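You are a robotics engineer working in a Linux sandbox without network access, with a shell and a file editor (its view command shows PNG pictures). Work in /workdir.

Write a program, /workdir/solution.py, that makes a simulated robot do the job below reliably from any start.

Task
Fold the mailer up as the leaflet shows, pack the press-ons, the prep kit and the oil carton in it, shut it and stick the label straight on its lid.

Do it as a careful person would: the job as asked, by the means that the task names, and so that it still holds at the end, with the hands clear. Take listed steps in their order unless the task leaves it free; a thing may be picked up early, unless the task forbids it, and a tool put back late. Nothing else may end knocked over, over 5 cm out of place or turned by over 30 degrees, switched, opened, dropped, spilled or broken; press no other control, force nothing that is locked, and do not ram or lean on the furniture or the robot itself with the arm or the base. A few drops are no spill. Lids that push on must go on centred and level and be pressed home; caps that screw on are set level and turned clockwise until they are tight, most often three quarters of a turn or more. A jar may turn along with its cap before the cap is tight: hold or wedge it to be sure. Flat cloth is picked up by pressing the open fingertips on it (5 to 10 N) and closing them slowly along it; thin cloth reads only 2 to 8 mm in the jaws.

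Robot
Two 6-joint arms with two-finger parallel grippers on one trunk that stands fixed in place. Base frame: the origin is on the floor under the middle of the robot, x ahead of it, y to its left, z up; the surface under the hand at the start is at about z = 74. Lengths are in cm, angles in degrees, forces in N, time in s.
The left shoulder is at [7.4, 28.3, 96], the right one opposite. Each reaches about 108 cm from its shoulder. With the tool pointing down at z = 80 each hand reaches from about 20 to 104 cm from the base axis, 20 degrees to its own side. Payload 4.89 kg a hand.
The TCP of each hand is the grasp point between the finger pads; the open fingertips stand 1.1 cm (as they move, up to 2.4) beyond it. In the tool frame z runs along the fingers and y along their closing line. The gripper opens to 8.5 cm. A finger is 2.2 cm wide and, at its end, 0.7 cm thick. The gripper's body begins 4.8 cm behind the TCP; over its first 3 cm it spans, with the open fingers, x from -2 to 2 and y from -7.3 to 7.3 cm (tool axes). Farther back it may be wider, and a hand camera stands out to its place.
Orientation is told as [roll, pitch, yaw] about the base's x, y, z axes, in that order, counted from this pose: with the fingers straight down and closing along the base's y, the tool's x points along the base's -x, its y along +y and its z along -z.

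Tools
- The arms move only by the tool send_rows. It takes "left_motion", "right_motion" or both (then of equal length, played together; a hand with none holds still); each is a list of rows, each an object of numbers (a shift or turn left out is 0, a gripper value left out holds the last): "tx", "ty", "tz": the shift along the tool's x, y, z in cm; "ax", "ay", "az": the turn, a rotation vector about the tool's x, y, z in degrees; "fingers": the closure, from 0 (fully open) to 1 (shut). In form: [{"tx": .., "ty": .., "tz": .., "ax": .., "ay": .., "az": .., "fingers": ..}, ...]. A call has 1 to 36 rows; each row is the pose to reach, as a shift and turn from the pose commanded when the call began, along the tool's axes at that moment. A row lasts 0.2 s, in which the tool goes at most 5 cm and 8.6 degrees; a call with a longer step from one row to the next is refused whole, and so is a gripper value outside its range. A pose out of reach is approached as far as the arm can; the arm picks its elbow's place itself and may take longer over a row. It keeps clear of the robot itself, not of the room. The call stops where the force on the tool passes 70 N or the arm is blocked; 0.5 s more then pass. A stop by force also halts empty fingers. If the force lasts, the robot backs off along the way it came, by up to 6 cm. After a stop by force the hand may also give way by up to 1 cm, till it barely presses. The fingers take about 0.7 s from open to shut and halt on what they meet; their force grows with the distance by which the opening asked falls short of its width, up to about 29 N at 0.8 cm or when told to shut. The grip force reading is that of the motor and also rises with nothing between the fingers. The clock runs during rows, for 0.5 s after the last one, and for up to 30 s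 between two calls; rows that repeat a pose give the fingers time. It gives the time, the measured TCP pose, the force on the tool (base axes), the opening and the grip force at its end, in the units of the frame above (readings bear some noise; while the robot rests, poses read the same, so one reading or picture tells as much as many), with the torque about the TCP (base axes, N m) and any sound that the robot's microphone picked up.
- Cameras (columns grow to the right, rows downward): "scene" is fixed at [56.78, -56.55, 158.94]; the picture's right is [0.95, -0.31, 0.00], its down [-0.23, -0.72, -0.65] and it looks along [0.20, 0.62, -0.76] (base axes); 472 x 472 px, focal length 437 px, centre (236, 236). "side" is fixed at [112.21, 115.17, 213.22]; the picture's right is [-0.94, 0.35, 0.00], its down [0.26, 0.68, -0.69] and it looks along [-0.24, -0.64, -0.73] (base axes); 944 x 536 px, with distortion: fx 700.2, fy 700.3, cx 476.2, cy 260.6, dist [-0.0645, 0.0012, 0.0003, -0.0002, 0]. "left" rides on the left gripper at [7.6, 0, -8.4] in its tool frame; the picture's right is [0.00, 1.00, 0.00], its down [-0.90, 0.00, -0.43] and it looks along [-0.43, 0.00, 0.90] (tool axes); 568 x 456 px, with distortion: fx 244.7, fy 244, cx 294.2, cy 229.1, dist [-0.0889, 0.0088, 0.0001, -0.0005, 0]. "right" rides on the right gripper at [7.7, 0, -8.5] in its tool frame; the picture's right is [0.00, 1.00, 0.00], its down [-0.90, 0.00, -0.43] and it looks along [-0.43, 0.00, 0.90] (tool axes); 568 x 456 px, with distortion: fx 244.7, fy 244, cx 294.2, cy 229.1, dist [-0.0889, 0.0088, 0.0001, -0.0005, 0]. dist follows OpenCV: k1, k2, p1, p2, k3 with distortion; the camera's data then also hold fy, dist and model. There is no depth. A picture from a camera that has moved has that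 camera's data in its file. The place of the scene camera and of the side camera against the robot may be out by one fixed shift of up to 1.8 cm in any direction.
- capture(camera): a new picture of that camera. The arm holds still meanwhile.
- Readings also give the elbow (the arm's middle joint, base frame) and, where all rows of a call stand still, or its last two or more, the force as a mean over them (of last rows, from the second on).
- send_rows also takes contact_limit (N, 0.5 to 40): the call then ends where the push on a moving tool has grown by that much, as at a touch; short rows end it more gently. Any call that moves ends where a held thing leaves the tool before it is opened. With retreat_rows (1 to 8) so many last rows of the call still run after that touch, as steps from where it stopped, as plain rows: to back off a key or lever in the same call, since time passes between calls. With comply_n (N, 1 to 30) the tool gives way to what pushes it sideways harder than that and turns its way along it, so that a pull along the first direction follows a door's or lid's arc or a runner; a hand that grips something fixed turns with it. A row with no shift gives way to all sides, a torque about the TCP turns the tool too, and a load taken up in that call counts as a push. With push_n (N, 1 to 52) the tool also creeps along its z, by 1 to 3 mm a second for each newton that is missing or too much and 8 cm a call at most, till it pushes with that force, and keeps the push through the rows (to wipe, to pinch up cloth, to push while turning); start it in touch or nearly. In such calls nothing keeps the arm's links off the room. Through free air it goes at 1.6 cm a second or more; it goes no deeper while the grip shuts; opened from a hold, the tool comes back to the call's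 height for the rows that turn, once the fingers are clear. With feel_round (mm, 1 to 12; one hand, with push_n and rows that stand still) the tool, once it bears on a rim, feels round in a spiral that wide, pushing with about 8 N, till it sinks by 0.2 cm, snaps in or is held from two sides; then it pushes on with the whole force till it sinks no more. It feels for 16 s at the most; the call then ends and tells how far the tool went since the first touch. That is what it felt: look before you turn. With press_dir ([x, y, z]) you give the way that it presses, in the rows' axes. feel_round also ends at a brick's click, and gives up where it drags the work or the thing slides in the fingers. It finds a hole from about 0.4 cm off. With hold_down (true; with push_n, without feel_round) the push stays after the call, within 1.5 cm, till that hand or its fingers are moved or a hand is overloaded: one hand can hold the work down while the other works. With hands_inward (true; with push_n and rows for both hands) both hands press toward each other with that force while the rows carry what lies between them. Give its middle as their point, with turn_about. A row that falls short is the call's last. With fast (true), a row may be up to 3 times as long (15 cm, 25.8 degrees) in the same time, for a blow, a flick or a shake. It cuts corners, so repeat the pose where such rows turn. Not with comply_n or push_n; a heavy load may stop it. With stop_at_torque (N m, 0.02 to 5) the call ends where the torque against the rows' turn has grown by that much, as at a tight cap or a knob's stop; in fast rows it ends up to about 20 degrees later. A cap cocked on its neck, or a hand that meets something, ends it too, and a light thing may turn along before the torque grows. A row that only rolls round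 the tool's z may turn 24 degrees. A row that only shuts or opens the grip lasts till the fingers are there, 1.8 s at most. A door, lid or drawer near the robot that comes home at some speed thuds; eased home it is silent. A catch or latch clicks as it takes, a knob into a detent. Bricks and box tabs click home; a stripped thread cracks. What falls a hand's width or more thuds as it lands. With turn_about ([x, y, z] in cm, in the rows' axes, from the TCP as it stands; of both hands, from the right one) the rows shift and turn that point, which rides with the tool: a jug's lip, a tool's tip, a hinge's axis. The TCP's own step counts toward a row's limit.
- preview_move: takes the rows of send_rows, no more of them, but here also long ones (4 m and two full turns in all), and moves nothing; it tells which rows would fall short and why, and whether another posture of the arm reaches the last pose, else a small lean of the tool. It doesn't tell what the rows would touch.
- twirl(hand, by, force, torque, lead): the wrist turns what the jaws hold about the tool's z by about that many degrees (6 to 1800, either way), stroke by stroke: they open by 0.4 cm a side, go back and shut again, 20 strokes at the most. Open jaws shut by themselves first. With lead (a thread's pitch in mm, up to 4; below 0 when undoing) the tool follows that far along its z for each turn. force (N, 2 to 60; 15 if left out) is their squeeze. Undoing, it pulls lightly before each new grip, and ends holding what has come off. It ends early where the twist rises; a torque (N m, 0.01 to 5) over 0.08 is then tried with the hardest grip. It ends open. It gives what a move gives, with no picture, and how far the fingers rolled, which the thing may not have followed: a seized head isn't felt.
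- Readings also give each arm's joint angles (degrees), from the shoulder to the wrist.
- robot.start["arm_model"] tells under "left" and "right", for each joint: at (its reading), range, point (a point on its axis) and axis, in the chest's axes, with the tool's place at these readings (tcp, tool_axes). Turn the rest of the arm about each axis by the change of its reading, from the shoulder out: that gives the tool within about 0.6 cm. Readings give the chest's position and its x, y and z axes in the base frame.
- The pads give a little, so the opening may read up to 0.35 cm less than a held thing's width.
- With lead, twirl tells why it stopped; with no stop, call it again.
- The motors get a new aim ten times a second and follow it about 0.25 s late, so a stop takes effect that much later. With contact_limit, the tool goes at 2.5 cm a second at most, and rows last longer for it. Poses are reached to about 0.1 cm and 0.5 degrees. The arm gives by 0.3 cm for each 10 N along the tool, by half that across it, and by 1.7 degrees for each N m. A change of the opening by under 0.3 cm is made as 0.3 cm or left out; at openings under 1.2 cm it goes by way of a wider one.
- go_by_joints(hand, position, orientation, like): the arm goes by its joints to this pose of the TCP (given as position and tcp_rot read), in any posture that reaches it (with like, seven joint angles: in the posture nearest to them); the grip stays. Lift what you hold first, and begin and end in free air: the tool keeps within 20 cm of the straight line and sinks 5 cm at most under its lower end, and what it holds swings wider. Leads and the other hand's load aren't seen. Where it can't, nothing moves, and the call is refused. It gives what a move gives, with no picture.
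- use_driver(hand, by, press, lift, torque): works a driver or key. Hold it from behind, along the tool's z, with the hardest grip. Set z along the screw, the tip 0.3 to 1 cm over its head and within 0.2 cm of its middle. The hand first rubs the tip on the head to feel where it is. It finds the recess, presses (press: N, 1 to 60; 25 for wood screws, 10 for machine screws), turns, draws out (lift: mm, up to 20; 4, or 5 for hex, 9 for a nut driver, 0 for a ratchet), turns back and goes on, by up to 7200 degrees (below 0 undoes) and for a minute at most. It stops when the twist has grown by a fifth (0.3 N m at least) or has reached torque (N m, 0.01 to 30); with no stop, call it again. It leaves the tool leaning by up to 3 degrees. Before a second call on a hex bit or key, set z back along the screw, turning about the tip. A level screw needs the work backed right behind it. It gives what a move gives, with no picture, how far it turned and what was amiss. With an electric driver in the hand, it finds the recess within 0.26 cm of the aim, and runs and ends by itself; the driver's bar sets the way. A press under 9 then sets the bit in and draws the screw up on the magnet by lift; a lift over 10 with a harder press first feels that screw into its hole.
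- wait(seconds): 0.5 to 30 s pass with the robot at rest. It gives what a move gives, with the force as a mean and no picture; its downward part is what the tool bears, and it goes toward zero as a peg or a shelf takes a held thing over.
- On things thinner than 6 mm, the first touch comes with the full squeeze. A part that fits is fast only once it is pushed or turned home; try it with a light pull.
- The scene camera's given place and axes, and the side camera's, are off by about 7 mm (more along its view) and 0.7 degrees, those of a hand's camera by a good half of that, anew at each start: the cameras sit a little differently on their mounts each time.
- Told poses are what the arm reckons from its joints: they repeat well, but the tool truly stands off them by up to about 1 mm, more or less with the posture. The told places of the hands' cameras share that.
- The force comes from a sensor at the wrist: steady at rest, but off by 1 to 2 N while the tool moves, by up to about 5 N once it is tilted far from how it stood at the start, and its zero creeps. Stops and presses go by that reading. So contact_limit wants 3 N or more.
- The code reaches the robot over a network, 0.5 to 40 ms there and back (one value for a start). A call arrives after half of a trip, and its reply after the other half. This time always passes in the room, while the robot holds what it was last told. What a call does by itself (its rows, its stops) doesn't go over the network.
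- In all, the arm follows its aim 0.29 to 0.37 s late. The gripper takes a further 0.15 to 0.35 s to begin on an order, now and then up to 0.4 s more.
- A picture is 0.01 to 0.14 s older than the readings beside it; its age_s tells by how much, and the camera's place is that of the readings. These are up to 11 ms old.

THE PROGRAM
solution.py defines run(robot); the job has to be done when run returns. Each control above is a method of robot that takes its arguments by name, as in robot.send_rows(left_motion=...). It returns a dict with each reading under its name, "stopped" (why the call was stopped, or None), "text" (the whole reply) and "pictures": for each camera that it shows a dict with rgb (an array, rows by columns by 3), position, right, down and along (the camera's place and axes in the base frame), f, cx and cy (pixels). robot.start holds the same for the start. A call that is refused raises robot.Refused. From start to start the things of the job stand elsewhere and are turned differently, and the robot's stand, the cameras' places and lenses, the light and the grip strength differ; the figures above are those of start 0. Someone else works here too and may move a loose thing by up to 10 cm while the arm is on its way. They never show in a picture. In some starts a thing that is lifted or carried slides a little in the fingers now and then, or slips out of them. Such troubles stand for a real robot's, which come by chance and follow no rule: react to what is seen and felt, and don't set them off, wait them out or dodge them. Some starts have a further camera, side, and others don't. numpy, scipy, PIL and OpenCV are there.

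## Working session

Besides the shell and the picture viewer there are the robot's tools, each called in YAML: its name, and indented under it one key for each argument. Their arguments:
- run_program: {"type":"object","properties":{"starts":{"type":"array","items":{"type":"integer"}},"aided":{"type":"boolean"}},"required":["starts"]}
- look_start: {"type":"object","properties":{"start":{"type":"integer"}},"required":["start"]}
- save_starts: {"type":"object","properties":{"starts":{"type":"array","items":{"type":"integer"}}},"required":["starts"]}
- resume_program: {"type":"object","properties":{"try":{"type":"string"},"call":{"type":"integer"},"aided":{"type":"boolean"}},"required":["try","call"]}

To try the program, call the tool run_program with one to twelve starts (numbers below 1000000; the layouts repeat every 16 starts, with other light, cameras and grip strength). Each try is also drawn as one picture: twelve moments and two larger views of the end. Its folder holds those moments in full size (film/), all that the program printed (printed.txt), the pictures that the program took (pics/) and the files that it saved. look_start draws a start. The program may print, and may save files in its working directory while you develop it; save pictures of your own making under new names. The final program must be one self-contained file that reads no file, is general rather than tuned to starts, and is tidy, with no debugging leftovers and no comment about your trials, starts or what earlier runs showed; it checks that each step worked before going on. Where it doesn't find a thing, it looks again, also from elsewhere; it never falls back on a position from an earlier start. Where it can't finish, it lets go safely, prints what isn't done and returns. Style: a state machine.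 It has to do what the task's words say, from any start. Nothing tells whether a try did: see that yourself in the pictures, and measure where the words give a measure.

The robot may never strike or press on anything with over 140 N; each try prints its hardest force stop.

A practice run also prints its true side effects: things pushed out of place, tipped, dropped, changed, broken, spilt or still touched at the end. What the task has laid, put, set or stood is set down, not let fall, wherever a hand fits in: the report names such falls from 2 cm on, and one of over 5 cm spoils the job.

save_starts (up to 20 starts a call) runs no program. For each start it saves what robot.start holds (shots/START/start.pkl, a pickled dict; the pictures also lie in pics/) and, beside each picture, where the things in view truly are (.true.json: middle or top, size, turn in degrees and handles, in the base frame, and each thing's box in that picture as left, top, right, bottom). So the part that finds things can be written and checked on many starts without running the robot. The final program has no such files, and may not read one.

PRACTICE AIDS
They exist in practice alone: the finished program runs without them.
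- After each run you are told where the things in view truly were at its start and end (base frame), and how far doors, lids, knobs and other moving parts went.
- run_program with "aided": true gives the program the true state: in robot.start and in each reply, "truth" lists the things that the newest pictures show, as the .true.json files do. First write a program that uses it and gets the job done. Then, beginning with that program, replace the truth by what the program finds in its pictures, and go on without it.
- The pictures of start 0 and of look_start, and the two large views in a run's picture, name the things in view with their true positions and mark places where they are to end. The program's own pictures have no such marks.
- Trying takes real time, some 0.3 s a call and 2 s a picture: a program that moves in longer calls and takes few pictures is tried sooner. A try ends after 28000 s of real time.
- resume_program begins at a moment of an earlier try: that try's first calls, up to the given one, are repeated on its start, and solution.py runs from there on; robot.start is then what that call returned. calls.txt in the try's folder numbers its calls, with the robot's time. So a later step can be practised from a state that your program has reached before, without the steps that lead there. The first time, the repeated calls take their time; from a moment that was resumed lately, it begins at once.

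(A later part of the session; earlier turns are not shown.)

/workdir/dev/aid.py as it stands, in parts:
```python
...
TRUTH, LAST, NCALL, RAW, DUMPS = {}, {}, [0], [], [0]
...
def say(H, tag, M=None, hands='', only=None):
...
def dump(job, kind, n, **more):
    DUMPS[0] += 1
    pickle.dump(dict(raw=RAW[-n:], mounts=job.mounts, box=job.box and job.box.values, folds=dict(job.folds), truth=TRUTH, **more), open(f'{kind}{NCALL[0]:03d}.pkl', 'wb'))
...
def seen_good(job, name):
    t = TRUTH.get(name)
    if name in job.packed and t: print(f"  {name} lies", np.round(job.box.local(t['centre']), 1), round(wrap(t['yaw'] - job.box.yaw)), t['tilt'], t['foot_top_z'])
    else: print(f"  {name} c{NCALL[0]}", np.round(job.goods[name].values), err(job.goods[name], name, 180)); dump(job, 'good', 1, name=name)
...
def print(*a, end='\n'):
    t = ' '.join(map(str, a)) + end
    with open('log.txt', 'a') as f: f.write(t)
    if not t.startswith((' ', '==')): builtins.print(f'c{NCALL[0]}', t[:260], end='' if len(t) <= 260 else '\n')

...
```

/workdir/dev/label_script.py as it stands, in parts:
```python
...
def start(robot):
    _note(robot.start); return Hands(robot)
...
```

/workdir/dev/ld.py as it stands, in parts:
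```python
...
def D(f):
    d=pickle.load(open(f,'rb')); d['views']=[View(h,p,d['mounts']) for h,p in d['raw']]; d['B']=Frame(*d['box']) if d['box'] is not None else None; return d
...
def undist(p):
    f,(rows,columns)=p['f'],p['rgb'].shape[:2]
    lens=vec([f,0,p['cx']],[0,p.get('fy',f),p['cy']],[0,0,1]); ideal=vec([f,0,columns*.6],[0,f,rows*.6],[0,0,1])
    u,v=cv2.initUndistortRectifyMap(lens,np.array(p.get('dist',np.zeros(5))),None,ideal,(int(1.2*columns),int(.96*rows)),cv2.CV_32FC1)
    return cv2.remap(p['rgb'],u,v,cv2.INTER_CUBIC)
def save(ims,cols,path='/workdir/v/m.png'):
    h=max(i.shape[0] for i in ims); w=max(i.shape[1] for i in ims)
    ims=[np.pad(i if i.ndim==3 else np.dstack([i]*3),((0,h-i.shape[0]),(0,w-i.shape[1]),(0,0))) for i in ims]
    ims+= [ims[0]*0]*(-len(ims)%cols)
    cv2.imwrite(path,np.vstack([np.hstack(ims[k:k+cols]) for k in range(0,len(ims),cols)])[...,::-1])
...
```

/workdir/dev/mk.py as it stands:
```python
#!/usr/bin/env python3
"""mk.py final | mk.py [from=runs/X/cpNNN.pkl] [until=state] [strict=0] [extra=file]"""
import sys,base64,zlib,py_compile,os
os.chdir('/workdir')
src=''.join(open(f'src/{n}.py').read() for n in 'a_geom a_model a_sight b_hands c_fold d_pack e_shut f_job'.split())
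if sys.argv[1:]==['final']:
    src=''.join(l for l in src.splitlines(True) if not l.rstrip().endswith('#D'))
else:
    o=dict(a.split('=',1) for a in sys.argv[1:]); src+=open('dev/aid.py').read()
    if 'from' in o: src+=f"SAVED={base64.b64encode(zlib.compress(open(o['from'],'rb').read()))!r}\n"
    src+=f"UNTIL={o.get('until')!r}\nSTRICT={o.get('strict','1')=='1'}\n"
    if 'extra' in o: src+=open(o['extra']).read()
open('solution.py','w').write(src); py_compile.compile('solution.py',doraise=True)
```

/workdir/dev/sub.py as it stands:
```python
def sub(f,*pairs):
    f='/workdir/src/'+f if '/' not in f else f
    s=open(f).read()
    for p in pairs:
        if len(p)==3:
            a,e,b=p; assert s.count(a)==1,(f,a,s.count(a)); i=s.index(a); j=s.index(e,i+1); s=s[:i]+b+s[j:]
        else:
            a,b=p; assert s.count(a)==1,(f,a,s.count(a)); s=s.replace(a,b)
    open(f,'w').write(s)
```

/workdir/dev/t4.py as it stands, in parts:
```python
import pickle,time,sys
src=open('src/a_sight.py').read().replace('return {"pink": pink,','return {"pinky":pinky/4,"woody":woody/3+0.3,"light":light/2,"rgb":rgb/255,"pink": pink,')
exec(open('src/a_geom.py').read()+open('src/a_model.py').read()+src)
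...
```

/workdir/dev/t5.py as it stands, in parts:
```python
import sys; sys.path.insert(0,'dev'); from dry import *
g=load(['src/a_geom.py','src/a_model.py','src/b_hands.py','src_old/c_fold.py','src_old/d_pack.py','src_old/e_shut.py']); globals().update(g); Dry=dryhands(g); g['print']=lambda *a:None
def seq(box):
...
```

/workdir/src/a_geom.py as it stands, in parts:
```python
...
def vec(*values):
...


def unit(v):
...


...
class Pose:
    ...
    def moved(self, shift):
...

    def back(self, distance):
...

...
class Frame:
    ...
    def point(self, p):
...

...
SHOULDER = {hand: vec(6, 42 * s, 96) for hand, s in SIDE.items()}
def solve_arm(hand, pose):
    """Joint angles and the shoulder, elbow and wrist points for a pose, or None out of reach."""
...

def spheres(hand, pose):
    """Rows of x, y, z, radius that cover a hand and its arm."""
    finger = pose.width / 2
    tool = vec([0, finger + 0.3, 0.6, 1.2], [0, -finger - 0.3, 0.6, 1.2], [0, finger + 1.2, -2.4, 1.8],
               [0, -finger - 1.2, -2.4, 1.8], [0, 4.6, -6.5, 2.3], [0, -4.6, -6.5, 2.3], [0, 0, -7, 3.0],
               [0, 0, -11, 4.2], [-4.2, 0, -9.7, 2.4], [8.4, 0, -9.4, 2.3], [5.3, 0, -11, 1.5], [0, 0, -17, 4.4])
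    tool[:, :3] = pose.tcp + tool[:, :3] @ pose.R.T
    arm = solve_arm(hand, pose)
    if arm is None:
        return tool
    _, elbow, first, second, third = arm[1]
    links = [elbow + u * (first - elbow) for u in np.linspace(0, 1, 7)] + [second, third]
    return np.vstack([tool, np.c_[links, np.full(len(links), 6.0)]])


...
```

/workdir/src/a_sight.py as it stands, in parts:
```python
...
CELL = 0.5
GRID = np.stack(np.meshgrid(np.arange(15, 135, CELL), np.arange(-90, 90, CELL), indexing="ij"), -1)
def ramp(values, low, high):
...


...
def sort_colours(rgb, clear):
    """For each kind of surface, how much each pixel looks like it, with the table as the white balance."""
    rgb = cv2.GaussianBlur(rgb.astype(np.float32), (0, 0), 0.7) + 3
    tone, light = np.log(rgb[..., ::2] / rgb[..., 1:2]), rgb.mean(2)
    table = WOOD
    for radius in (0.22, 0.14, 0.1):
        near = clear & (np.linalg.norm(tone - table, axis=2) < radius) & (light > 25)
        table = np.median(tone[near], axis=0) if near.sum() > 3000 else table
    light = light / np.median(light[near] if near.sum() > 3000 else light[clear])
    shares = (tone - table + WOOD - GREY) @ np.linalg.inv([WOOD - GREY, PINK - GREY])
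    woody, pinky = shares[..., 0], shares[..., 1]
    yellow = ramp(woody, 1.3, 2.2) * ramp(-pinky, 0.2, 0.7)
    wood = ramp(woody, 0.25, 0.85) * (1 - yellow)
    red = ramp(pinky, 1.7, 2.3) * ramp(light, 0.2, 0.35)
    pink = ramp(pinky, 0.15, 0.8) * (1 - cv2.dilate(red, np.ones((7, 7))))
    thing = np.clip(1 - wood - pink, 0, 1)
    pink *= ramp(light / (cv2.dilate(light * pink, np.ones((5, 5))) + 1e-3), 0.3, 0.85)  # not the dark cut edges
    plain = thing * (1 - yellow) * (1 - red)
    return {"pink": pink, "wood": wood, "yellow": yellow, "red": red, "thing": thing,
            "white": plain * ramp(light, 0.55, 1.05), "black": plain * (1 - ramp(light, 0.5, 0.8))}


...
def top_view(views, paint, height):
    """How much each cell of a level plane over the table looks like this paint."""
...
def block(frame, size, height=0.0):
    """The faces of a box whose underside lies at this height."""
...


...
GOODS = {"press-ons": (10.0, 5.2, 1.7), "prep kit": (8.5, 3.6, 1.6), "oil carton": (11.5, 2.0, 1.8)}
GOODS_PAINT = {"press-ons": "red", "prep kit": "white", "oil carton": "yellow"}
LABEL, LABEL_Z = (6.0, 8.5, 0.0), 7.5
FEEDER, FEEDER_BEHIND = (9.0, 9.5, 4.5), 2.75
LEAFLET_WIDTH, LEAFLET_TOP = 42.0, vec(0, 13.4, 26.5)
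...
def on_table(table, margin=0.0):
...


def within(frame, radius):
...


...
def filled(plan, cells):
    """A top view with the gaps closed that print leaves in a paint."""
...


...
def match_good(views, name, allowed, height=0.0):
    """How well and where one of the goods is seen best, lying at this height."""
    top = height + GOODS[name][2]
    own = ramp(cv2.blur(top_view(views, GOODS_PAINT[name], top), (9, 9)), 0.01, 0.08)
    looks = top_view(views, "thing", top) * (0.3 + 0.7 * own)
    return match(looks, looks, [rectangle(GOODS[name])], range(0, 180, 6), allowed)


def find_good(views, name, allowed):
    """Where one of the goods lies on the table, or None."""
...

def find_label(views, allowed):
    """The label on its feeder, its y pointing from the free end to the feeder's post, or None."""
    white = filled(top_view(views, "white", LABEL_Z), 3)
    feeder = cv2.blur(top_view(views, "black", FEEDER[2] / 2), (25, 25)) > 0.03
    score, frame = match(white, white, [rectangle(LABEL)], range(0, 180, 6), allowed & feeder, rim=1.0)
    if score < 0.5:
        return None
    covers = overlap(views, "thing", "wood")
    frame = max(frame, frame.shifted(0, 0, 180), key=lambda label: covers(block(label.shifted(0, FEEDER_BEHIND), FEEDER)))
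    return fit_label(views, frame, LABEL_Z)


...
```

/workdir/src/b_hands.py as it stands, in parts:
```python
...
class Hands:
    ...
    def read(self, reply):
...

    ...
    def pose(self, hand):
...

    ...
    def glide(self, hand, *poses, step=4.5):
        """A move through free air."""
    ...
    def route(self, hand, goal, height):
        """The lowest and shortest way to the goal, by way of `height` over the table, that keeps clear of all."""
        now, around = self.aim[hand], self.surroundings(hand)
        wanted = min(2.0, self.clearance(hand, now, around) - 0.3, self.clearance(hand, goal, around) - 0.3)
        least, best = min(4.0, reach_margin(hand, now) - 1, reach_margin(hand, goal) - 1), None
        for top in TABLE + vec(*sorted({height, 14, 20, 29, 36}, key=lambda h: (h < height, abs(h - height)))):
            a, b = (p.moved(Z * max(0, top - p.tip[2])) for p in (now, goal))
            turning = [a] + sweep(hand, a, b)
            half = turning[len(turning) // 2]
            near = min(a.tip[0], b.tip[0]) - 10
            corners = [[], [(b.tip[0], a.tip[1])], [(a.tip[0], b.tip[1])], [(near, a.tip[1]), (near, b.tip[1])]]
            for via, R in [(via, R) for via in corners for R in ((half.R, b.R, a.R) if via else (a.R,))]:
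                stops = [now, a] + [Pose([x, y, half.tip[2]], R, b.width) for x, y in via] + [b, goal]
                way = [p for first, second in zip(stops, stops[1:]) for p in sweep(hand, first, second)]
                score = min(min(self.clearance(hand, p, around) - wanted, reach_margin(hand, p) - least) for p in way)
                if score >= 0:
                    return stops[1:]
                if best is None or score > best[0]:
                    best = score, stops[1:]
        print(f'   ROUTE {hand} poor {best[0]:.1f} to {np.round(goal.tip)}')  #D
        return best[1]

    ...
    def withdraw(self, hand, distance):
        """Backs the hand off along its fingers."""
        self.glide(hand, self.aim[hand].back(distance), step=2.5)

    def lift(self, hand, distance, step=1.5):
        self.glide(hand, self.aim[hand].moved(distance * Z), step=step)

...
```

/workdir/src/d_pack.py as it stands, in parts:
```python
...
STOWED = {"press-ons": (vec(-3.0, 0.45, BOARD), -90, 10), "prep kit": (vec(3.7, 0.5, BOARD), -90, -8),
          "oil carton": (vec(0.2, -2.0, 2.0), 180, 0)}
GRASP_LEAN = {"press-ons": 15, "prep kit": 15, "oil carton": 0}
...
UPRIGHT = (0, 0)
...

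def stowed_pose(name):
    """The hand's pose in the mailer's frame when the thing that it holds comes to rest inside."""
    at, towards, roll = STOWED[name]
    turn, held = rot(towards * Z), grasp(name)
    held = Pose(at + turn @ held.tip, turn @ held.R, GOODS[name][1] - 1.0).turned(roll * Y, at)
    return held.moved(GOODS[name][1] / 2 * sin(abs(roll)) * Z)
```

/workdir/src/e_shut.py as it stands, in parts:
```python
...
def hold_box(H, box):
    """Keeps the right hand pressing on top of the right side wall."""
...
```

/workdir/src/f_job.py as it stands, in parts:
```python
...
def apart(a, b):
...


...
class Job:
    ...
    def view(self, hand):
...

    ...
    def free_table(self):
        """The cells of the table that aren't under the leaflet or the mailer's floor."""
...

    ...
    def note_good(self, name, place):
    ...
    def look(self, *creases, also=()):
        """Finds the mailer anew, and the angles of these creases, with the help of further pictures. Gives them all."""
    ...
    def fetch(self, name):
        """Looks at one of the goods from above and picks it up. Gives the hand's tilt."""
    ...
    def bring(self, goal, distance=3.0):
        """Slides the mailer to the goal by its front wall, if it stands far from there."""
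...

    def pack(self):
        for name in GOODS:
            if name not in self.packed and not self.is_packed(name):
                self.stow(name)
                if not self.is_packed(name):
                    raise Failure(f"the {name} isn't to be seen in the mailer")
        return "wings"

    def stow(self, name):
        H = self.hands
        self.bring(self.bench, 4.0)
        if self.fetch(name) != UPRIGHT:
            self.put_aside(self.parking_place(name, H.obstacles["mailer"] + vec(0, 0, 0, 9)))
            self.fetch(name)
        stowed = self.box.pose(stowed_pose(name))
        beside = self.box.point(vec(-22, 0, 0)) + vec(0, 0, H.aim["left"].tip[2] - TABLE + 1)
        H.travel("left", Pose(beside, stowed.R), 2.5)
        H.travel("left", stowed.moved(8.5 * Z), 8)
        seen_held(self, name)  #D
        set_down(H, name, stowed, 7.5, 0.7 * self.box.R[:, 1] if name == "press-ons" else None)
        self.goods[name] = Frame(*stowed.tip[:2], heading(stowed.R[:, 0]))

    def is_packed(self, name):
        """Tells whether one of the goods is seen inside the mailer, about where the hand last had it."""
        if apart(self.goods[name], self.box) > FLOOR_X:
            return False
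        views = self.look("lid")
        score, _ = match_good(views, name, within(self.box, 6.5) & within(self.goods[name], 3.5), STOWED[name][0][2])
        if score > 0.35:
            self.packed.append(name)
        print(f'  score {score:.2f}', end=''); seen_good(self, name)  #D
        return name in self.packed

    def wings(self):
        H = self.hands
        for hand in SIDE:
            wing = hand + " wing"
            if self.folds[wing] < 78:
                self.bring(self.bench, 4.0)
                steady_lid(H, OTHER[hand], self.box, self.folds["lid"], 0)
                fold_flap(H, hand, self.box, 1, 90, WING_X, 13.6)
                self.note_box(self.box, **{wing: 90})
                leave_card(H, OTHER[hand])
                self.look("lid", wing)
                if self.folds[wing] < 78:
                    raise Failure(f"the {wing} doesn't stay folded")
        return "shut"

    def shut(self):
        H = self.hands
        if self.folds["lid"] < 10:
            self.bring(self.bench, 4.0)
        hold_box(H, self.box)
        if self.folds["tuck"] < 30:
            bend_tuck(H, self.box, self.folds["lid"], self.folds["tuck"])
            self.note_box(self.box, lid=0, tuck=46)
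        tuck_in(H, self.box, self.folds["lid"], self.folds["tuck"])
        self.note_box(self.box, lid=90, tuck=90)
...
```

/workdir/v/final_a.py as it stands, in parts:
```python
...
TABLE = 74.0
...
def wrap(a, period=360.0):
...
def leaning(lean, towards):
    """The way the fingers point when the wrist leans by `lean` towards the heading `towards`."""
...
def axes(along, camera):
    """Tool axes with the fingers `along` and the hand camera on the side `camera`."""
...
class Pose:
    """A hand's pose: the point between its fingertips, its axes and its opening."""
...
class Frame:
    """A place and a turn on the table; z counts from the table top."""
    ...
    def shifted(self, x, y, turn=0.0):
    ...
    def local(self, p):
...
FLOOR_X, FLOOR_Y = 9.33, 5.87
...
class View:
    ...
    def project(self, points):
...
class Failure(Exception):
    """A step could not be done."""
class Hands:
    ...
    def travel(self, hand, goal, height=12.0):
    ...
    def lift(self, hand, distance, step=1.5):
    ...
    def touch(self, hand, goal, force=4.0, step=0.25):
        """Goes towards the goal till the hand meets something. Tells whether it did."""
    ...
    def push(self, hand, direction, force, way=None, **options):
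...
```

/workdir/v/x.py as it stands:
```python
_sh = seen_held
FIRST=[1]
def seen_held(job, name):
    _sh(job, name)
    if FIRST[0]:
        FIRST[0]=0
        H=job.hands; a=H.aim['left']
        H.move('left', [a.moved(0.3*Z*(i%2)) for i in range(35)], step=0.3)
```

```bash
cd /workdir && python - <<'EOF'
exec(open('dev/sub.py').read())
sub('a_geom.py',
('def spheres(hand, pose):','''def drawn_in(hand, pose):
    """The pose, or one nearer the shoulder where the arm is too short for it."""
    inward = unit((SHOULDER[hand] - pose.tip) * vec(1, 1, 0))
    for near in (pose.moved(distance * inward) for distance in np.arange(0, 15, 0.25)):
        if (arm := solve_arm(hand, near)) and arm[0][2] > 13:
            return near
    return pose


def spheres(hand, pose):'''))
sub('b_hands.py',
('a, b = (p.moved(Z * max(0, top - p.tip[2])) for p in (now, goal))','a, b = (drawn_in(hand, p.moved(Z * max(0, top - p.tip[2]))) for p in (now, goal))'),
('self.glide(hand, self.aim[hand].back(distance), step=2.5)','self.glide(hand, drawn_in(hand, self.aim[hand].back(distance)), step=2.5)'),
('self.glide(hand, self.aim[hand].moved(distance * Z), step=step)','self.glide(hand, drawn_in(hand, self.aim[hand].moved(distance * Z)), step=step)'))
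EOF
cat > v/t2.py <<'EOF'
exec(open('/workdir/dev/ld.py').read())
ims=[]
for r,f in (('054_start48',None),('056_start118',None),('056_start121',None)):
    fs=sorted(glob.glob(f'/workdir/runs/{r}/look*.pkl'))
    f=fs[0] if r.startswith('054') else fs[-5]
    d=D(f)
    for (h,p),v in list(zip(d['raw'],d['views']))[-2:]:
        c=v.project(d['B'].point([0,0,3])).astype(int)
        im=undist(p)[max(0,c[1]-90):c[1]+90,max(0,c[0]-110):c[0]+110]
        ims.append(cv2.resize(im,None,fx=2,fy=2,interpolation=cv2.INTER_CUBIC))
save(ims,3)
EOF
python v/t2.py
```

```text
(no output)
```

View /workdir/v/m.png

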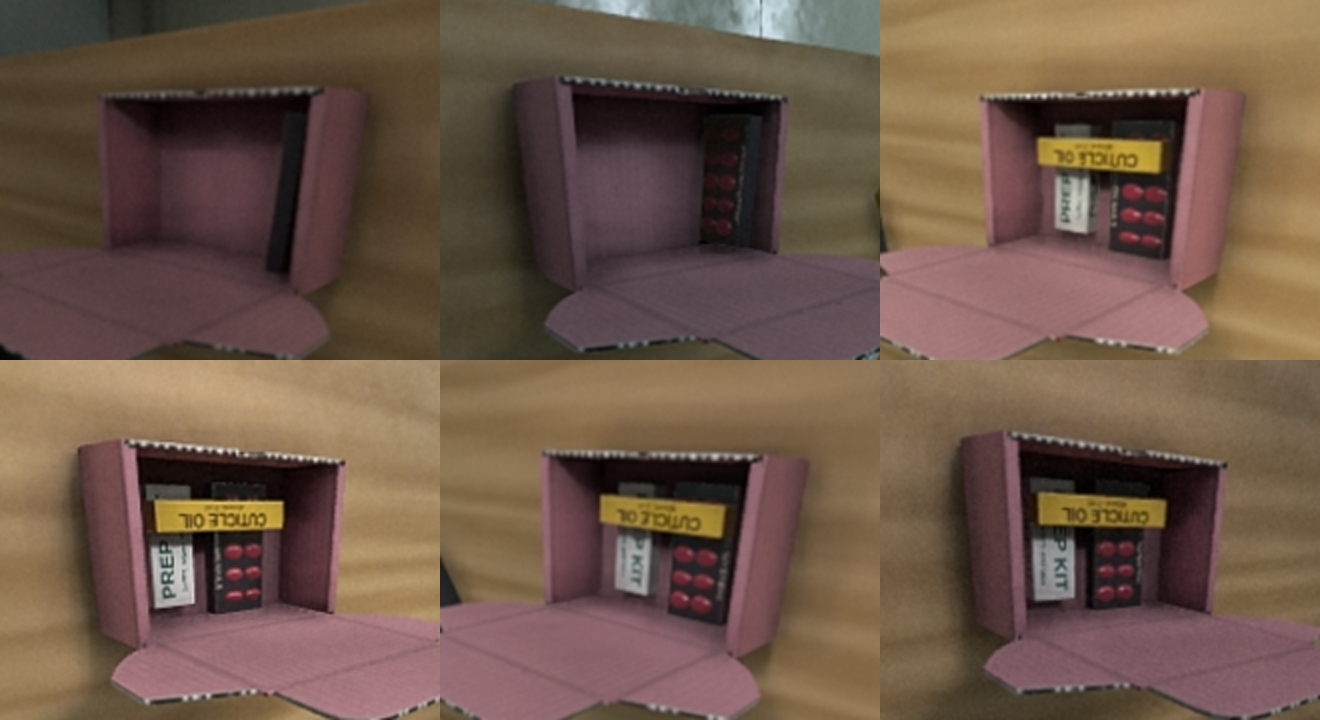

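```bash
cd /workdir && python - <<'EOF'
exec(open('dev/sub.py').read())
sub('a_sight.py',
('''            "white": plain * ramp(light, 0.55, 1.05), "black": plain * (1 - ramp(light, 0.5, 0.8))}''',
'''            "white": plain * ramp(light, 0.55, 1.05), "pale": plain * ramp(light, 0.35, 0.55),
            "black": plain * (1 - ramp(light, 0.5, 0.8))}'''),
('''GOODS_PAINT = {"press-ons": "red", "prep kit": "white", "oil carton": "yellow"}
''','''GOODS_PAINT = {"press-ons": "red", "prep kit": "white", "oil carton": "yellow"}
ANY_FACE = {"press-ons": "thing", "prep kit": "pale", "oil carton": "yellow"}  # tells each from those packed before it
'''),
('def find_label(views, allowed):','''def find_fallen(views, name, allowed):
    """The middle of one of the goods that lies or leans anyhow, seen from straight above; or None."""
    seen = allowed & (cv2.blur(filled(top_view(views, ANY_FACE[name], 3), 3), (3, 3)) > 0.55)
    count, labels, stats, _ = cv2.connectedComponentsWithStats(seen.astype(np.uint8))
    if count < 2 or stats[1:, 4].max() * CELL ** 2 < 7:
        return None
    return Frame(*GRID[labels == 1 + np.argmax(stats[1:, 4])].mean(0), 0)


def find_label(views, allowed):'''))
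sub('d_pack.py',
('def stowed_pose(name):','''def draw_fallen(H, box, start, end):
    """Presses a fingertip on a fallen thing and draws it from one place in the mailer's frame to another."""
    finger = Pose([*start[:2], 9.5], axes(leaning(10, -90), -X))
    H.travel("left", box.pose(finger), 14)
    if not H.touch("left", box.pose(finger.moved(-8.5 * Z)), 4.0, 0.4):
        raise Failure("the finger found nothing to draw")
    say(H, 'on it', box, 'l', 'none')  #D
    H.push("left", -Z, 5, H.aim["left"].moved(box.R @ vec(*(end - start)[:2], 0)), step=0.3)
    say(H, 'drawn', box, 'l', 'none')  #D
    H.lift("left", TABLE + 9.5 - H.aim["left"].tip[2])


def stowed_pose(name):'''))
sub('f_job.py',
('''            if name not in self.packed and not self.is_packed(name):
''','''            if name not in self.packed and not self.is_packed(name) and not self.draw_clear(name):
'''),
('    def is_packed(self, name):','    def wings(self):','''    def is_packed(self, name):
        """Tells whether one of the goods lies in the mailer, about where the hand last had it and clear of the walls."""
        if apart(self.goods[name], self.box) > FLOOR_X:
            return False
        views = self.look("lid")
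        score, place = match_good(views, name, within(self.box, 6.5) & within(self.goods[name], 3.5), STOWED[name][0][2])
        x, y, _ = self.box.local(block(place, GOODS[name])[0]).T
        if score > 0.35 and np.abs(x).max() < 7.8 and y.min() > -5.3:
            self.packed.append(name)
        print(f'  score {score:.2f} {np.abs(x).max():.1f} {y.min():.1f}', end=''); seen_good(self, name)  #D
        return name in self.packed

    def draw_clear(self, name):
        """Draws a thing that has fallen by the left wall to its place inside, or away outside. Tells whether it is in."""
        H, at = self.hands, None
        for attempt in range(4 if apart(self.goods[name], self.box) < 20 else 0):
            H.travel("left", self.box.pose(Pose([-1.4, -1, 20], axes(-Z, -X), 3.0)), 20)
            seen = find_fallen([self.view("left")], name, within(self.box.shifted(-9, 0), 17) & on_table(self.table, 2))
            dump(self, 'fallen', 1, name=name); t = TRUTH.get(name); print('fallen', seen and np.round(self.box.local(seen.origin), 1), np.round(self.box.local(t['centre']), 1), round(wrap(t['yaw'] - self.box.yaw)), t['tilt'], t['foot_top_z'], t['fresh'])  #D
            if seen is None:
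                return False
            self.goods[name], at = seen, self.box.local(seen.origin)
            inside = at[0] > -9 and abs(at[1]) < FLOOR_Y
            goal = STOWED[name][0] if inside else vec(-21, at[1], 0)
            if attempt == 3 or at[0] < -17 or np.linalg.norm((goal - at)[:2]) < 1.0:
                self.packed += [name] * bool(inside)
                break
            if inside:
                hold_box(H, self.box)
            draw_fallen(H, self.box, at, goal)
            H.lift("right", 1)
            self.look("lid")
        return name in self.packed

'''))
EOF
(cat v/drop.py; echo "DROPS={'press-ons':-8.0,'prep kit':-7.8,'oil carton':-6.5}") > v/x.py
python dev/mk.py from=runs/049_start48/cp215.pkl until=take\ label strict=0 extra=v/x.py
```

```text
(no output)
```

resume_program:
  try: "049_start48"
  call: 215
  aided: true

```text
start 48: the program ran to its end; ended at 959 s after 226 calls; force stops 0; side effects: order nails was dropped, not set down; order prep was dropped, not set down; press-ons was let fall 7 cm into its place; prep kit was let fall 8 cm into its place; oil carton was let fall 5 cm into its place; picture: runs/057_start48/film.png
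truly, at the start (base frame, cm): mailer middle [74.9, 5.5, 74.1], turned -108.0 degrees; press-ons middle [65.2, 43.6, 74.8], turned 152.0 degrees; mailer inside top [75.2, 5.3, 74.3], turned -108.0 degrees; prep kit middle [92.0, 29.4, 74.8], turned 131.0 degrees; oil carton middle [70.0, 31.4, 74.9], turned 37.0 degrees; label middle [89.5, -34.0, 81.5], turned -123.0 degrees; mailer right front ear middle [62.7, -2.8, 74.1], turned to -0.0 degrees (shut 90.0, open 0.0); mailer right inner wall middle [68.8, -13.3, 74.1], turned to 0.0 degrees (shut 90.0, open 0.0); mailer right wall top middle [69.9, -10.0, 74.1], turned to 0.0 degrees (shut 90.0, open 0.0); mailer right outer wall middle [71.0, -6.5, 74.1], turned to -0.0 degrees (shut 90.0, open 0.0); mailer front wall middle [66.2, 8.2, 74.1], turned to 0.0 degrees (shut 90.0, open 0.0); mailer right back ear middle [79.9, -8.4, 74.1], turned to 0.0 degrees (shut 90.0, open 0.0); mailer back wall middle [83.6, 2.6, 74.1], turned to -0.0 degrees (shut 90.0, open 0.0); mailer left front ear middle [69.8, 19.3, 74.1], turned to -0.0 degrees (shut 90.0, open 0.0); mailer right lid wing middle [88.9, -10.2, 74.1], turned to 0.0 degrees (shut 90.0, open 0.0); mailer left inner wall middle [80.9, 24.2, 74.1], turned to 0.0 degrees (shut 90.0, open 0.0)
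truly, at the end (base frame, cm): mailer middle [66.8, 0.3, 74.1], turned -91.0 degrees; press-ons middle [67.5, 2.2, 75.1], turned 180.0 degrees; prep kit middle [68.0, 6.5, 75.9], turned 0.0 degrees; oil carton middle [62.3, 2.4, 77.0], turned -91.0 degrees; label middle [89.5, -34.0, 81.5], turned -123.0 degrees; mailer left wall top middle [67.0, 9.4, 80.7], turned to 87.0 degrees (shut 90.0, open 0.0); mailer right wall top middle [66.6, -8.7, 80.6], turned to 93.4 degrees (shut 90.0, open 0.0); mailer left lid wing middle [67.1, 8.6, 78.0], turned to 89.1 degrees (shut 90.0, open 0.0); mailer right lid wing middle [66.7, -7.8, 78.0], turned to 91.0 degrees (shut 90.0, open 0.0); mailer left outer wall middle [67.0, 9.7, 77.4], turned to 89.6 degrees (shut 90.0, open 0.0); mailer right outer wall middle [66.6, -9.0, 77.4], turned to 89.6 degrees (shut 90.0, open 0.0); mailer left inner wall middle [67.0, 9.0, 77.5], turned to 92.4 degrees (shut 90.0, open 0.0); mailer right inner wall middle [66.7, -8.3, 77.4], turned to 85.9 degrees (shut 90.0, open 0.0); mailer lid middle [66.9, 0.3, 80.4], turned to 91.2 degrees (shut 90.0, open 0.0); mailer back wall middle [72.7, 0.2, 77.4], turned to 91.1 degrees (shut 90.0, open 0.0); mailer tuck flap middle [61.2, 0.5, 77.3], turned to 88.4 degrees (shut 90.0, open 0.0)
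truly, parts that move: mailer right front ear turns from 90 (shut) to 0 (open) degrees: -0 at the start, -0 to 89.6 on the way, 89.5 at the end; mailer right inner wall turns from 90 (shut) to 0 (open) degrees: 0 at the start, 0 to 86.1 on the way, 85.9 at the end; mailer right wall top turns from 90 (shut) to 0 (open) degrees: 0 at the start, 0 to 93.4 on the way, 93.4 at the end; mailer right outer wall turns from 90 (shut) to 0 (open) degrees: -0 at the start, -0 to 90.2 on the way, 89.6 at the end; mailer front wall turns from 90 (shut) to 0 (open) degrees: 0 at the start, 0 to 90.7 on the way, 89.3 at the end; mailer right back ear turns from 90 (shut) to 0 (open) degrees: 0 at the start, 0 to 89.5 on the way, 89.5 at the end; mailer back wall turns from 90 (shut) to 0 (open) degrees: -0 at the start, -0 to 91.1 on the way, 91.1 at the end; mailer left front ear turns from 90 (shut) to 0 (open) degrees: -0 at the start, -0 to 89.5 on the way, 89.5 at the end
c227 dropped press-ons [-3.2  0.2  1.1] -91 180 [74.3, 76.0] True
c227 pack: test drop
c242 fallen [-2.1 -4.5  0. ] [-3.2  0.1  1.1] -91 180 [74.3, 76.0] True
c257 fallen [-1.  -5.7  0. ] [-3.1  0.1  1.1] -91 180 [74.3, 76.0] True
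c272 fallen [-1.9 -4.8  0. ] [-3.3  0.1  1.1] -91 180 [74.3, 76.0] True
c287 fallen [-2.4 -4.6  0. ] [-3.2  0.1  1.1] -91 180 [74.3, 76.0] True
c299 dropped prep kit [-6.4  0.3  2. ] 90 147 [74.3, 77.6] True
c299 pack: test drop
c324 dropped oil carton [-5.4 -2.   5.8] 0 32 [76.0, 83.6] True
c324 pack: test drop
c339 fallen [-5.4 -2.1  0. ] [-5.4 -2.   5.8] 0 32 [76.0, 83.6] True
c354 fallen [-5.3 -2.2  0. ] [-5.3 -2.   5.8] 0 31 [76.0, 83.5] True
c369 fallen [-5.3 -2.1  0. ] [-5.2 -2.   5.7] 0 31 [76.0, 83.5] True
c384 fallen [-5.4 -2.2  0. ] [-5.1 -2.   5.7] 0 31 [76.0, 83.4] True
```

```bash
cd /workdir && grep -v "look\|^==\|failed" runs/057_start48/log.txt | cut -c1-150 | head -50
```

```text
  press-ons c217 [ 64.  47. 152.] (0.14,-0.10,0.2)
dropped press-ons [-3.2  0.2  1.1] -91 180 [74.3, 76.0] True
pack: test drop
  score 0.05 8.7 -5.5  press-ons c240 [ 67.   8. 176.] (0.41,4.72,-1.9)
fallen [-2.1 -4.5  0. ] [-3.2  0.1  1.1] -91 180 [74.3, 76.0] True
 [on it] c248 L[-2.1,-4.5,5.9] F[0,0,1] w0.00 off[-0.0,0.1]0 
 [drawn] c249 L[-3.0,0.5,2.7] F[0,0,0] w0.00 off[-0.0,0.1]0 
fallen [-1.  -5.7  0. ] [-3.1  0.1  1.1] -91 180 [74.3, 76.0] True
 [on it] c263 L[-1.0,-5.7,6.6] F[-1,0,1] w0.00 off[-0.0,0.1]0 
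 [drawn] c264 L[-3.0,0.4,3.1] F[0,0,1] w0.00 off[-0.0,0.2]0 
fallen [-1.9 -4.8  0. ] [-3.3  0.1  1.1] -91 180 [74.3, 76.0] True
 [on it] c278 L[-1.8,-4.8,6.2] F[-1,0,0] w0.00 off[-0.0,0.1]0 
 [drawn] c279 L[-3.0,0.4,3.4] F[0,0,0] w0.00 off[-0.0,0.1]0 
fallen [-2.4 -4.6  0. ] [-3.2  0.1  1.1] -91 180 [74.3, 76.0] True
  prep kit c289 [ 91.  39. -48.] (-0.04,0.01,1.0)
dropped prep kit [-6.4  0.3  2. ] 90 147 [74.3, 77.6] True
pack: test drop
  score 0.48 6.8 -3.9  prep kit lies [-6.5  0.3  2. ] 90 147 [74.3, 77.6]
  oil carton c314 [  75.   38. -144.] (0.14,-0.04,0.4)
dropped oil carton [-5.4 -2.   5.8] 0 32 [76.0, 83.6] True
pack: test drop
  score 0.45 10.4 -4.1  oil carton c337 [65.  7. 89.] (-0.02,1.02,0.0)
fallen [-5.4 -2.1  0. ] [-5.4 -2.   5.8] 0 32 [76.0, 83.6] True
   CLOSE c344 left draw_fallen<draw_clear {'press-ons': -0.1, 'prep kit': 0.2, 'oil carton': -0.3}
 [on it] c345 L[-5.3,-2.2,7.5] F[0,0,1] w0.00 off[-0.0,0.0]0 
 [drawn] c346 L[0.2,-2.0,4.3] F[0,0,0] w0.00 off[-0.0,0.0]0 
fallen [-5.3 -2.2  0. ] [-5.3 -2.   5.8] 0 31 [76.0, 83.5] True
   CLOSE c359 left draw_fallen<draw_clear {'press-ons': -0.1, 'prep kit': 0.2, 'oil carton': -0.3}
 [on it] c360 L[-5.3,-2.2,7.5] F[0,0,0] w0.00 off[-0.1,0.0]0 
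 [drawn] c361 L[0.2,-2.0,4.2] F[-1,0,0] w0.00 off[-0.1,0.1]0 
fallen [-5.3 -2.1  0. ] [-5.2 -2.   5.7] 0 31 [76.0, 83.5] True
   CLOSE c374 left draw_fallen<draw_clear {'press-ons': -0.1, 'prep kit': 0.2, 'oil carton': -0.3}
 [on it] c375 L[-5.4,-2.2,7.6] F[0,0,1] w0.00 off[-0.0,0.1]0 
 [drawn] c376 L[0.2,-2.1,4.3] F[0,0,0] w0.00 off[-0.0,0.1]0 
fallen [-5.4 -2.2  0. ] [-5.1 -2.   5.7] 0 31 [76.0, 83.4] True
 [flap] c392 L[-5.2,3.2,13.7] F[-1,1,-2] w0.00 off[0.0,-0.2]-0 llw=156
 [flap] c408 R[5.1,3.2,13.8] F[3,-4,-2] w0.00 off[-0.2,-0.2]0 riw=86 rlw=156 rwt=93
 [clamped] c431 L[-1.0,-3.3,8.9] F[0,-1,3] w4.14 off[-0.1,0.1]-0 lid=65 llw=91 rlw=91 tf=107
 [pressed] c433 L[-1.0,-6.4,5.5] F[-2,0,10] w6.73 off[-0.1,0.1]-0 lid=91 llw=89 rlw=91 tf=88
```

```bash
cd /workdir && cat > v/t2.py <<'EOF'
exec(open('/workdir/dev/ld.py').read())
ims=[]
fs=sorted(glob.glob(f'/workdir/runs/057_start48/fallen*.pkl'))
for f in (fs[0],fs[4]):
    d=D(f); (h,p),v=d['raw'][0],d['views'][0]
    c=v.project(d['B'].point([-6,0,3])).astype(int)
    crop=lambda im: cv2.resize(im[max(0,c[1]-110):c[1]+110,max(0,c[0]-110):c[0]+110],None,fx=1.5,fy=1.5,interpolation=cv2.INTER_CUBIC)
    ims+=[crop(undist(p))]+[crop((255*v.paint[k]*(.5+.5*v.clear)).astype(np.uint8)) for k in ('thing','pale','yellow')]
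save(ims,4)
EOF
python v/t2.py
```

```text
(no output)
```

View /workdir/v/m.png

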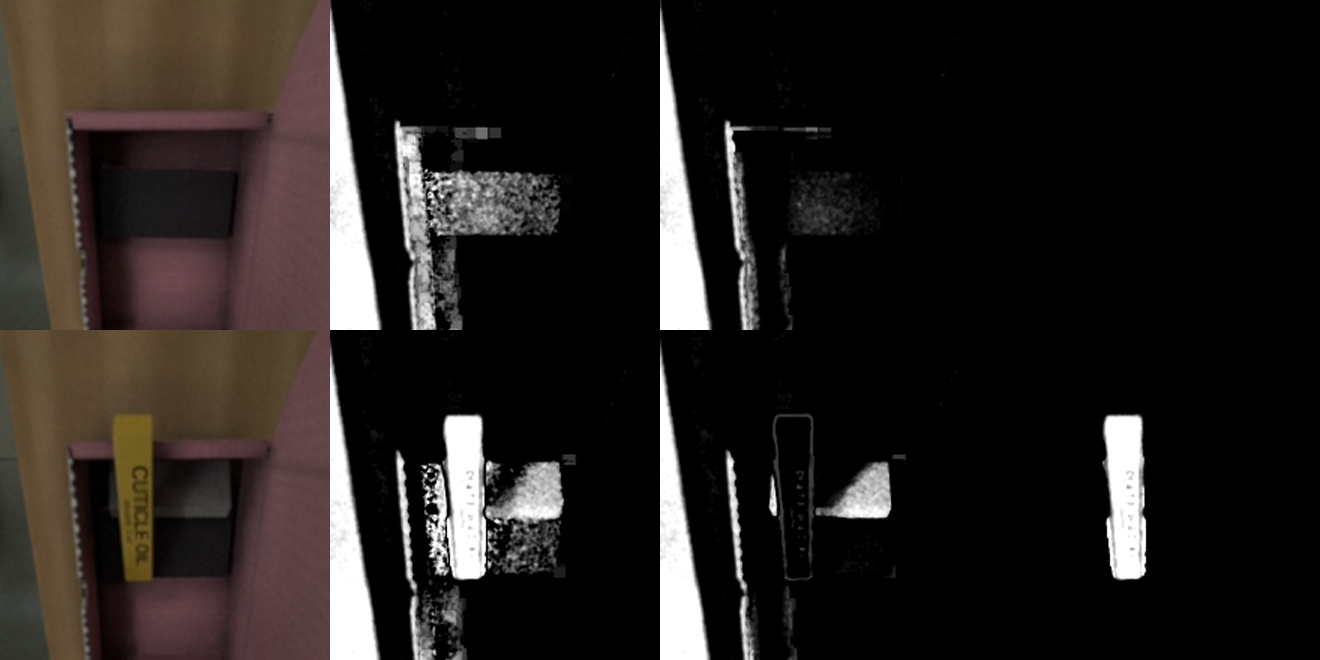

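```bash
cd /workdir && python - <<'EOF'
exec(open('dev/sub.py').read())
sub('a_sight.py',
('''            "white": plain * ramp(light, 0.55, 1.05), "pale": plain * ramp(light, 0.35, 0.55),
            "black": plain * (1 - ramp(light, 0.5, 0.8))}''',
'''            "white": plain * ramp(light, 0.55, 1.05), "black": plain * (1 - ramp(light, 0.5, 0.8)),
            "dull": dull, "pale": dull * ramp(light, 0.35, 0.55)}'''),
('''    plain = thing * (1 - yellow) * (1 - red)
''','''    plain = thing * (1 - yellow) * (1 - red)
    dull = (1 - ramp(pinky, 0.65, 0.9)) * (1 - ramp(woody, 0.5, 0.8))  # grey, even in the pink light inside the mailer
'''),
('ANY_FACE = {"press-ons": "thing",','ANY_FACE = {"press-ons": "dull",'),
('''    looks = top_view(views, "thing", top)''','''    if name == "press-ons":  # plain black underneath
        own = np.maximum(own, ramp(cv2.blur(top_view(views, "black", top), (5, 5)), 0.6, 0.85))
    looks = top_view(views, "thing", top)'''),
('def find_fallen(views, name, allowed):','def find_label(views, allowed):','''def find_fallen(views, name, allowed):
    """Points all over one of the goods that lies or leans anyhow, seen from straight above; or None."""
    seen = allowed & (cv2.blur(filled(top_view(views, ANY_FACE[name], 3), 3), (3, 3)) > 0.55)
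    count, labels, stats, _ = cv2.connectedComponentsWithStats(seen.astype(np.uint8))
    if count < 2 or stats[1:, 4].max() * CELL ** 2 < 5:
        return None
    cells = GRID[labels == 1 + np.argmax(stats[1:, 4])]
    return np.c_[cells, np.full(len(cells), TABLE)]


'''))
sub('d_pack.py',
('(vec(0.2, -2.0, 2.0), 180, 0)','(vec(0.8, -2.0, 2.0), 180, 0)'),
('def draw_fallen(H, box, start, end):','def stowed_pose(name):','''def brush(H, frame, start, distance):
    """Sweeps the shut left fingers along the frame's x, to knock down what stands or leans there."""
    finger = Pose(start, axes(leaning(20, -90), -X))
    H.travel("left", frame.pose(finger), 14)
    H.touch("left", frame.pose(finger.moved(distance * X)), 6.0, 0.5)
    say(H, 'brushed', frame, 'l', 'none')  #D
    H.lift("left", 6)


'''))
sub('f_job.py',
('    def pack(self):','    def stow(self, name):','''    def pack(self):
        for name in GOODS:
            if name not in self.packed and not self.has_fallen_in(name):
                self.stow(name)
                views, height = self.look("lid"), STOWED[name][0][2]
                print(f'  score {match_good(views, name, within(self.goods[name], 3.5), height)[0]:.2f}', end=''); self.packed.append(name); seen_good(self, name); self.packed.pop()  #D
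                if match_good(views, name, within(self.goods[name], 3.5), height)[0] < 0.35:
                    raise Failure(f"the {name} isn't to be seen at its place in the mailer")
            self.packed += [] if name in self.packed else [name]
        return "wings"

'''),
('''        self.bring(self.bench, 4.0)
        if self.fetch(name) != UPRIGHT:''','''        self.bring(self.bench, 8.5)
        if self.fetch(name) != UPRIGHT:'''),
('    def is_packed(self, name):','    def wings(self):','''    def has_fallen_in(self, name):
        """Tells whether a thing that was lost over the mailer is in it. If it fell by the wall, it is freed from that."""
        H = self.hands
        for _ in range(3 if apart(self.goods[name], self.box) < 20 else 0):
            box = self.box
            H.travel("left", box.pose(Pose([-1.4, -1, 20], axes(-Z, -X), 3.0)), 20)
            views = [self.view("left")]
            flat = find_good(views, name, self.free_table() & within(box.shifted(-26, 0), 9))
            fallen = find_fallen(views, name, on_table(self.table, 2) & within(box.shifted(-9, 0), 15))
            dump(self, 'fallen', 1, name=name); t = TRUTH.get(name); print('fallen', flat and np.round(box.local(flat.origin)), fallen is not None and (np.round(box.local(fallen).mean(0)[:2], 1), len(fallen) / 4), np.round(self.box.local(t['centre']), 1), round(wrap(t['yaw'] - self.box.yaw)), t['tilt'], t['foot_top_z'], t['fresh'])  #D
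            self.look("lid")
            if flat or fallen is None:
                break
            points = box.local(fallen)
            middle, end = points.mean(0), points[np.argmin(points[:, 0])]
            if middle[0] < -FLOOR_X:
                self.note_good(name, box.shifted(*middle[:2], 90))
                self.bring(self.bench.shifted(6.5, 0))
                brush(H, box, middle + vec(4.5, 0, 3), -8)
                break
            if end[0] > -FLOOR_X:
                return True
            brush(H, box, end + vec(-3, 0, 7.4), -4 - end[0])
            self.look("lid")
        return False

'''))
EOF
cat > v/t2.py <<'EOF'
exec(open('/workdir/dev/ld.py').read())
ims=[]
fs=sorted(glob.glob(f'/workdir/runs/057_start48/fallen*.pkl'))
for f in (fs[0],fs[4]):
    d=D(f); (h,p),v=d['raw'][0],d['views'][0]
    c=v.project(d['B'].point([-6,0,3])).astype(int)
    crop=lambda im: cv2.resize(im[max(0,c[1]-110):c[1]+110,max(0,c[0]-110):c[0]+110],None,fx=1.2,fy=1.2,interpolation=cv2.INTER_CUBIC)
    ims+=[crop(undist(p))]+[crop((255*v.paint[k]*(.5+.5*v.clear)).astype(np.uint8)) for k in ('dull','pale')]
    for n in GOODS:
        p=find_fallen(d['views'],n,within(d['B'].shifted(-9,0),15)&(GRID[...,0]>56))
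        print(n,p is not None and (d['B'].local(p).mean(0),d['B'].local(p).min(0),len(p)/4))
save(ims,3)
EOF
python v/t2.py
```

```text
press-ons (array([-3.46, -0.21,  0.  ]), array([-5.66, -4.91,  0.  ]), 42.25)
prep kit (array([ -8.42, -10.23,   0.  ]), array([-18.92, -10.7 ,   0.  ]), 21.0)
oil carton False
press-ons (array([-4.28,  1.97,  0.  ]), array([-8.2 , -0.61,  0.  ]), 37.0)
prep kit (array([ -8.45, -10.38,   0.  ]), array([-18.95, -10.81,   0.  ]), 21.0)
oil carton (array([-5.39, -2.14,  0.  ]), array([-10.61,  -3.15,   0.  ]), 24.75)
```

View /workdir/v/m.png

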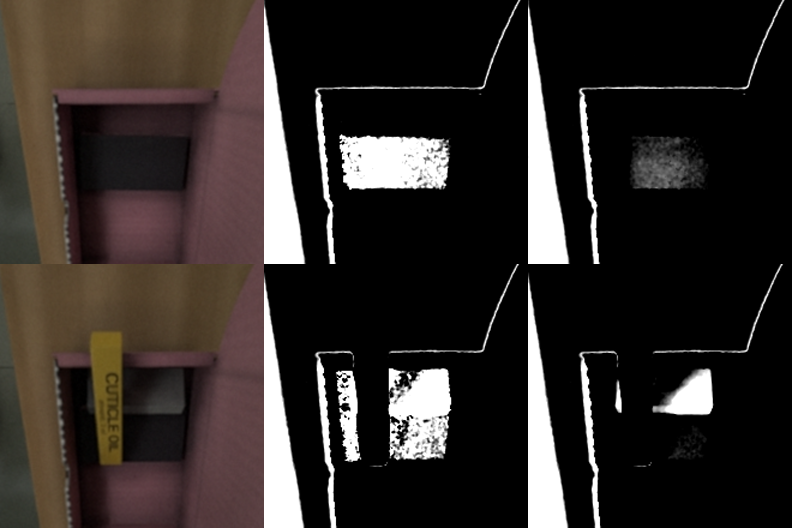

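```bash
cd /workdir && ls runs | tail -2 && grep "table" runs/049_start48/log.txt | head -1 | cut -c1-60 && python - <<'EOF'
exec(open('dev/sub.py').read())
sub('f_job.py',
('on_table(self.table, 2) & within(box.shifted(-9, 0), 15)','on_table(self.table, 2.5) & within(box.shifted(-9, 0), 15)'),
('    def pack(self):','    def stow(self, name):','''    def pack(self):
        for name in [name for name in GOODS if name not in self.packed]:
            if not self.has_fallen_in(name):
                self.stow(name)
                score, _ = match_good(self.look("lid"), name, within(self.goods[name], 3.5), STOWED[name][0][2])
                print(f'  score {score:.2f}', end=''); self.packed.append(name); seen_good(self, name); self.packed.pop()  #D
                if score < 0.35:
                    raise Failure(f"the {name} isn't to be seen at its place in the mailer")
            self.packed.append(name)
        return "wings"

'''))
EOF
(cat v/drop.py; echo "DROPS={'press-ons':-10.2,'prep kit':-9.9,'oil carton':-11.0}") > v/x.py
python dev/mk.py from=runs/049_start48/cp215.pkl until=take\ label strict=0 extra=v/x.py
```

```text
056_start123
057_start48
 table [ 56. -66.  66.] bench [ 65.   0. -90.] box [  75.   
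```

resume_program:
  try: "049_start48"
  call: 215
  aided: true

```text
start 48: the program ran to its end; ended at 721 s after 163 calls; force stops 0; side effects: order nails was dropped, not set down; press-ons was let fall 7 cm into its place; picture: runs/058_start48/film.png
truly, at the start (base frame, cm): mailer middle [74.9, 5.5, 74.1], turned -108.0 degrees; press-ons middle [65.2, 43.6, 74.8], turned 152.0 degrees; mailer inside top [75.2, 5.3, 74.3], turned -108.0 degrees; prep kit middle [92.0, 29.4, 74.8], turned 131.0 degrees; oil carton middle [70.0, 31.4, 74.9], turned 37.0 degrees; label middle [89.5, -34.0, 81.5], turned -123.0 degrees; mailer right front ear middle [62.7, -2.8, 74.1], turned to -0.0 degrees (shut 90.0, open 0.0); mailer right inner wall middle [68.8, -13.3, 74.1], turned to 0.0 degrees (shut 90.0, open 0.0); mailer right wall top middle [69.9, -10.0, 74.1], turned to 0.0 degrees (shut 90.0, open 0.0); mailer right outer wall middle [71.0, -6.5, 74.1], turned to -0.0 degrees (shut 90.0, open 0.0); mailer front wall middle [66.2, 8.2, 74.1], turned to 0.0 degrees (shut 90.0, open 0.0); mailer right back ear middle [79.9, -8.4, 74.1], turned to 0.0 degrees (shut 90.0, open 0.0); mailer back wall middle [83.6, 2.6, 74.1], turned to -0.0 degrees (shut 90.0, open 0.0); mailer left front ear middle [69.8, 19.3, 74.1], turned to -0.0 degrees (shut 90.0, open 0.0); mailer right lid wing middle [88.9, -10.2, 74.1], turned to 0.0 degrees (shut 90.0, open 0.0); mailer left inner wall middle [80.9, 24.2, 74.1], turned to 0.0 degrees (shut 90.0, open 0.0)
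truly, at the end (base frame, cm): mailer middle [66.9, 0.4, 74.1], turned -91.0 degrees; press-ons middle [67.4, 25.5, 74.8], turned 170.0 degrees; mailer inside top [67.3, 0.3, 74.3], turned -91.0 degrees; prep kit middle [90.6, 38.5, 74.8], turned 131.0 degrees; oil carton middle [74.4, 38.4, 74.9], turned 36.0 degrees; label middle [89.5, -34.0, 81.5], turned -123.0 degrees; label feeder middle [91.8, -35.5, 77.7], turned -123.0 degrees
truly, parts that move: mailer right front ear turns from 90 (shut) to 0 (open) degrees: -0 at the start, -0 to 89.5 on the way, 89.5 at the end; mailer right inner wall turns from 90 (shut) to 0 (open) degrees: 0 at the start, 0 to 86.1 on the way, 86.1 at the end; mailer right wall top turns from 90 (shut) to 0 (open) degrees: 0 at the start, 0 to 93.3 on the way, 93.3 at the end; mailer right outer wall turns from 90 (shut) to 0 (open) degrees: -0 at the start, -0 to 89.6 on the way, 89.6 at the end; mailer front wall turns from 90 (shut) to 0 (open) degrees: 0 at the start, 0 to 89.7 on the way, 89.7 at the end; mailer right back ear turns from 90 (shut) to 0 (open) degrees: 0 at the start, 0 to 89.5 on the way, 89.5 at the end; mailer back wall turns from 90 (shut) to 0 (open) degrees: -0 at the start, -0 to 89.3 on the way, 89.3 at the end; mailer left front ear turns from 90 (shut) to 0 (open) degrees: -0 at the start, -0 to 89.5 on the way, 89.5 at the end
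c227 dropped press-ons [-25.1   0.1   0.8] -99 180 [74.0, 75.7] True
c227 pack: test drop
c238 fallen None False [-25.2   0.1   0.8] -99 180 [74.0, 75.7] True
c244 NOT SEEN press-ons
c268 pack: the press-ons can't be found
c277 fallen None False [-25.2   0.1   0.8] -99 180 [74.0, 75.7] True
c283 MOVED press-ons [68. 11. -4.] [ 67.  25. -10.]
c285 NOT SEEN press-ons
c309 pack: the press-ons can't be found
c318 NOT SEEN press-ons
c342 pack: the press-ons can't be found
c351 NOT SEEN press-ons
c375 pack: the press-ons can't be found
c378 Not done: pack, wings, shut, take label, stick label, check
```

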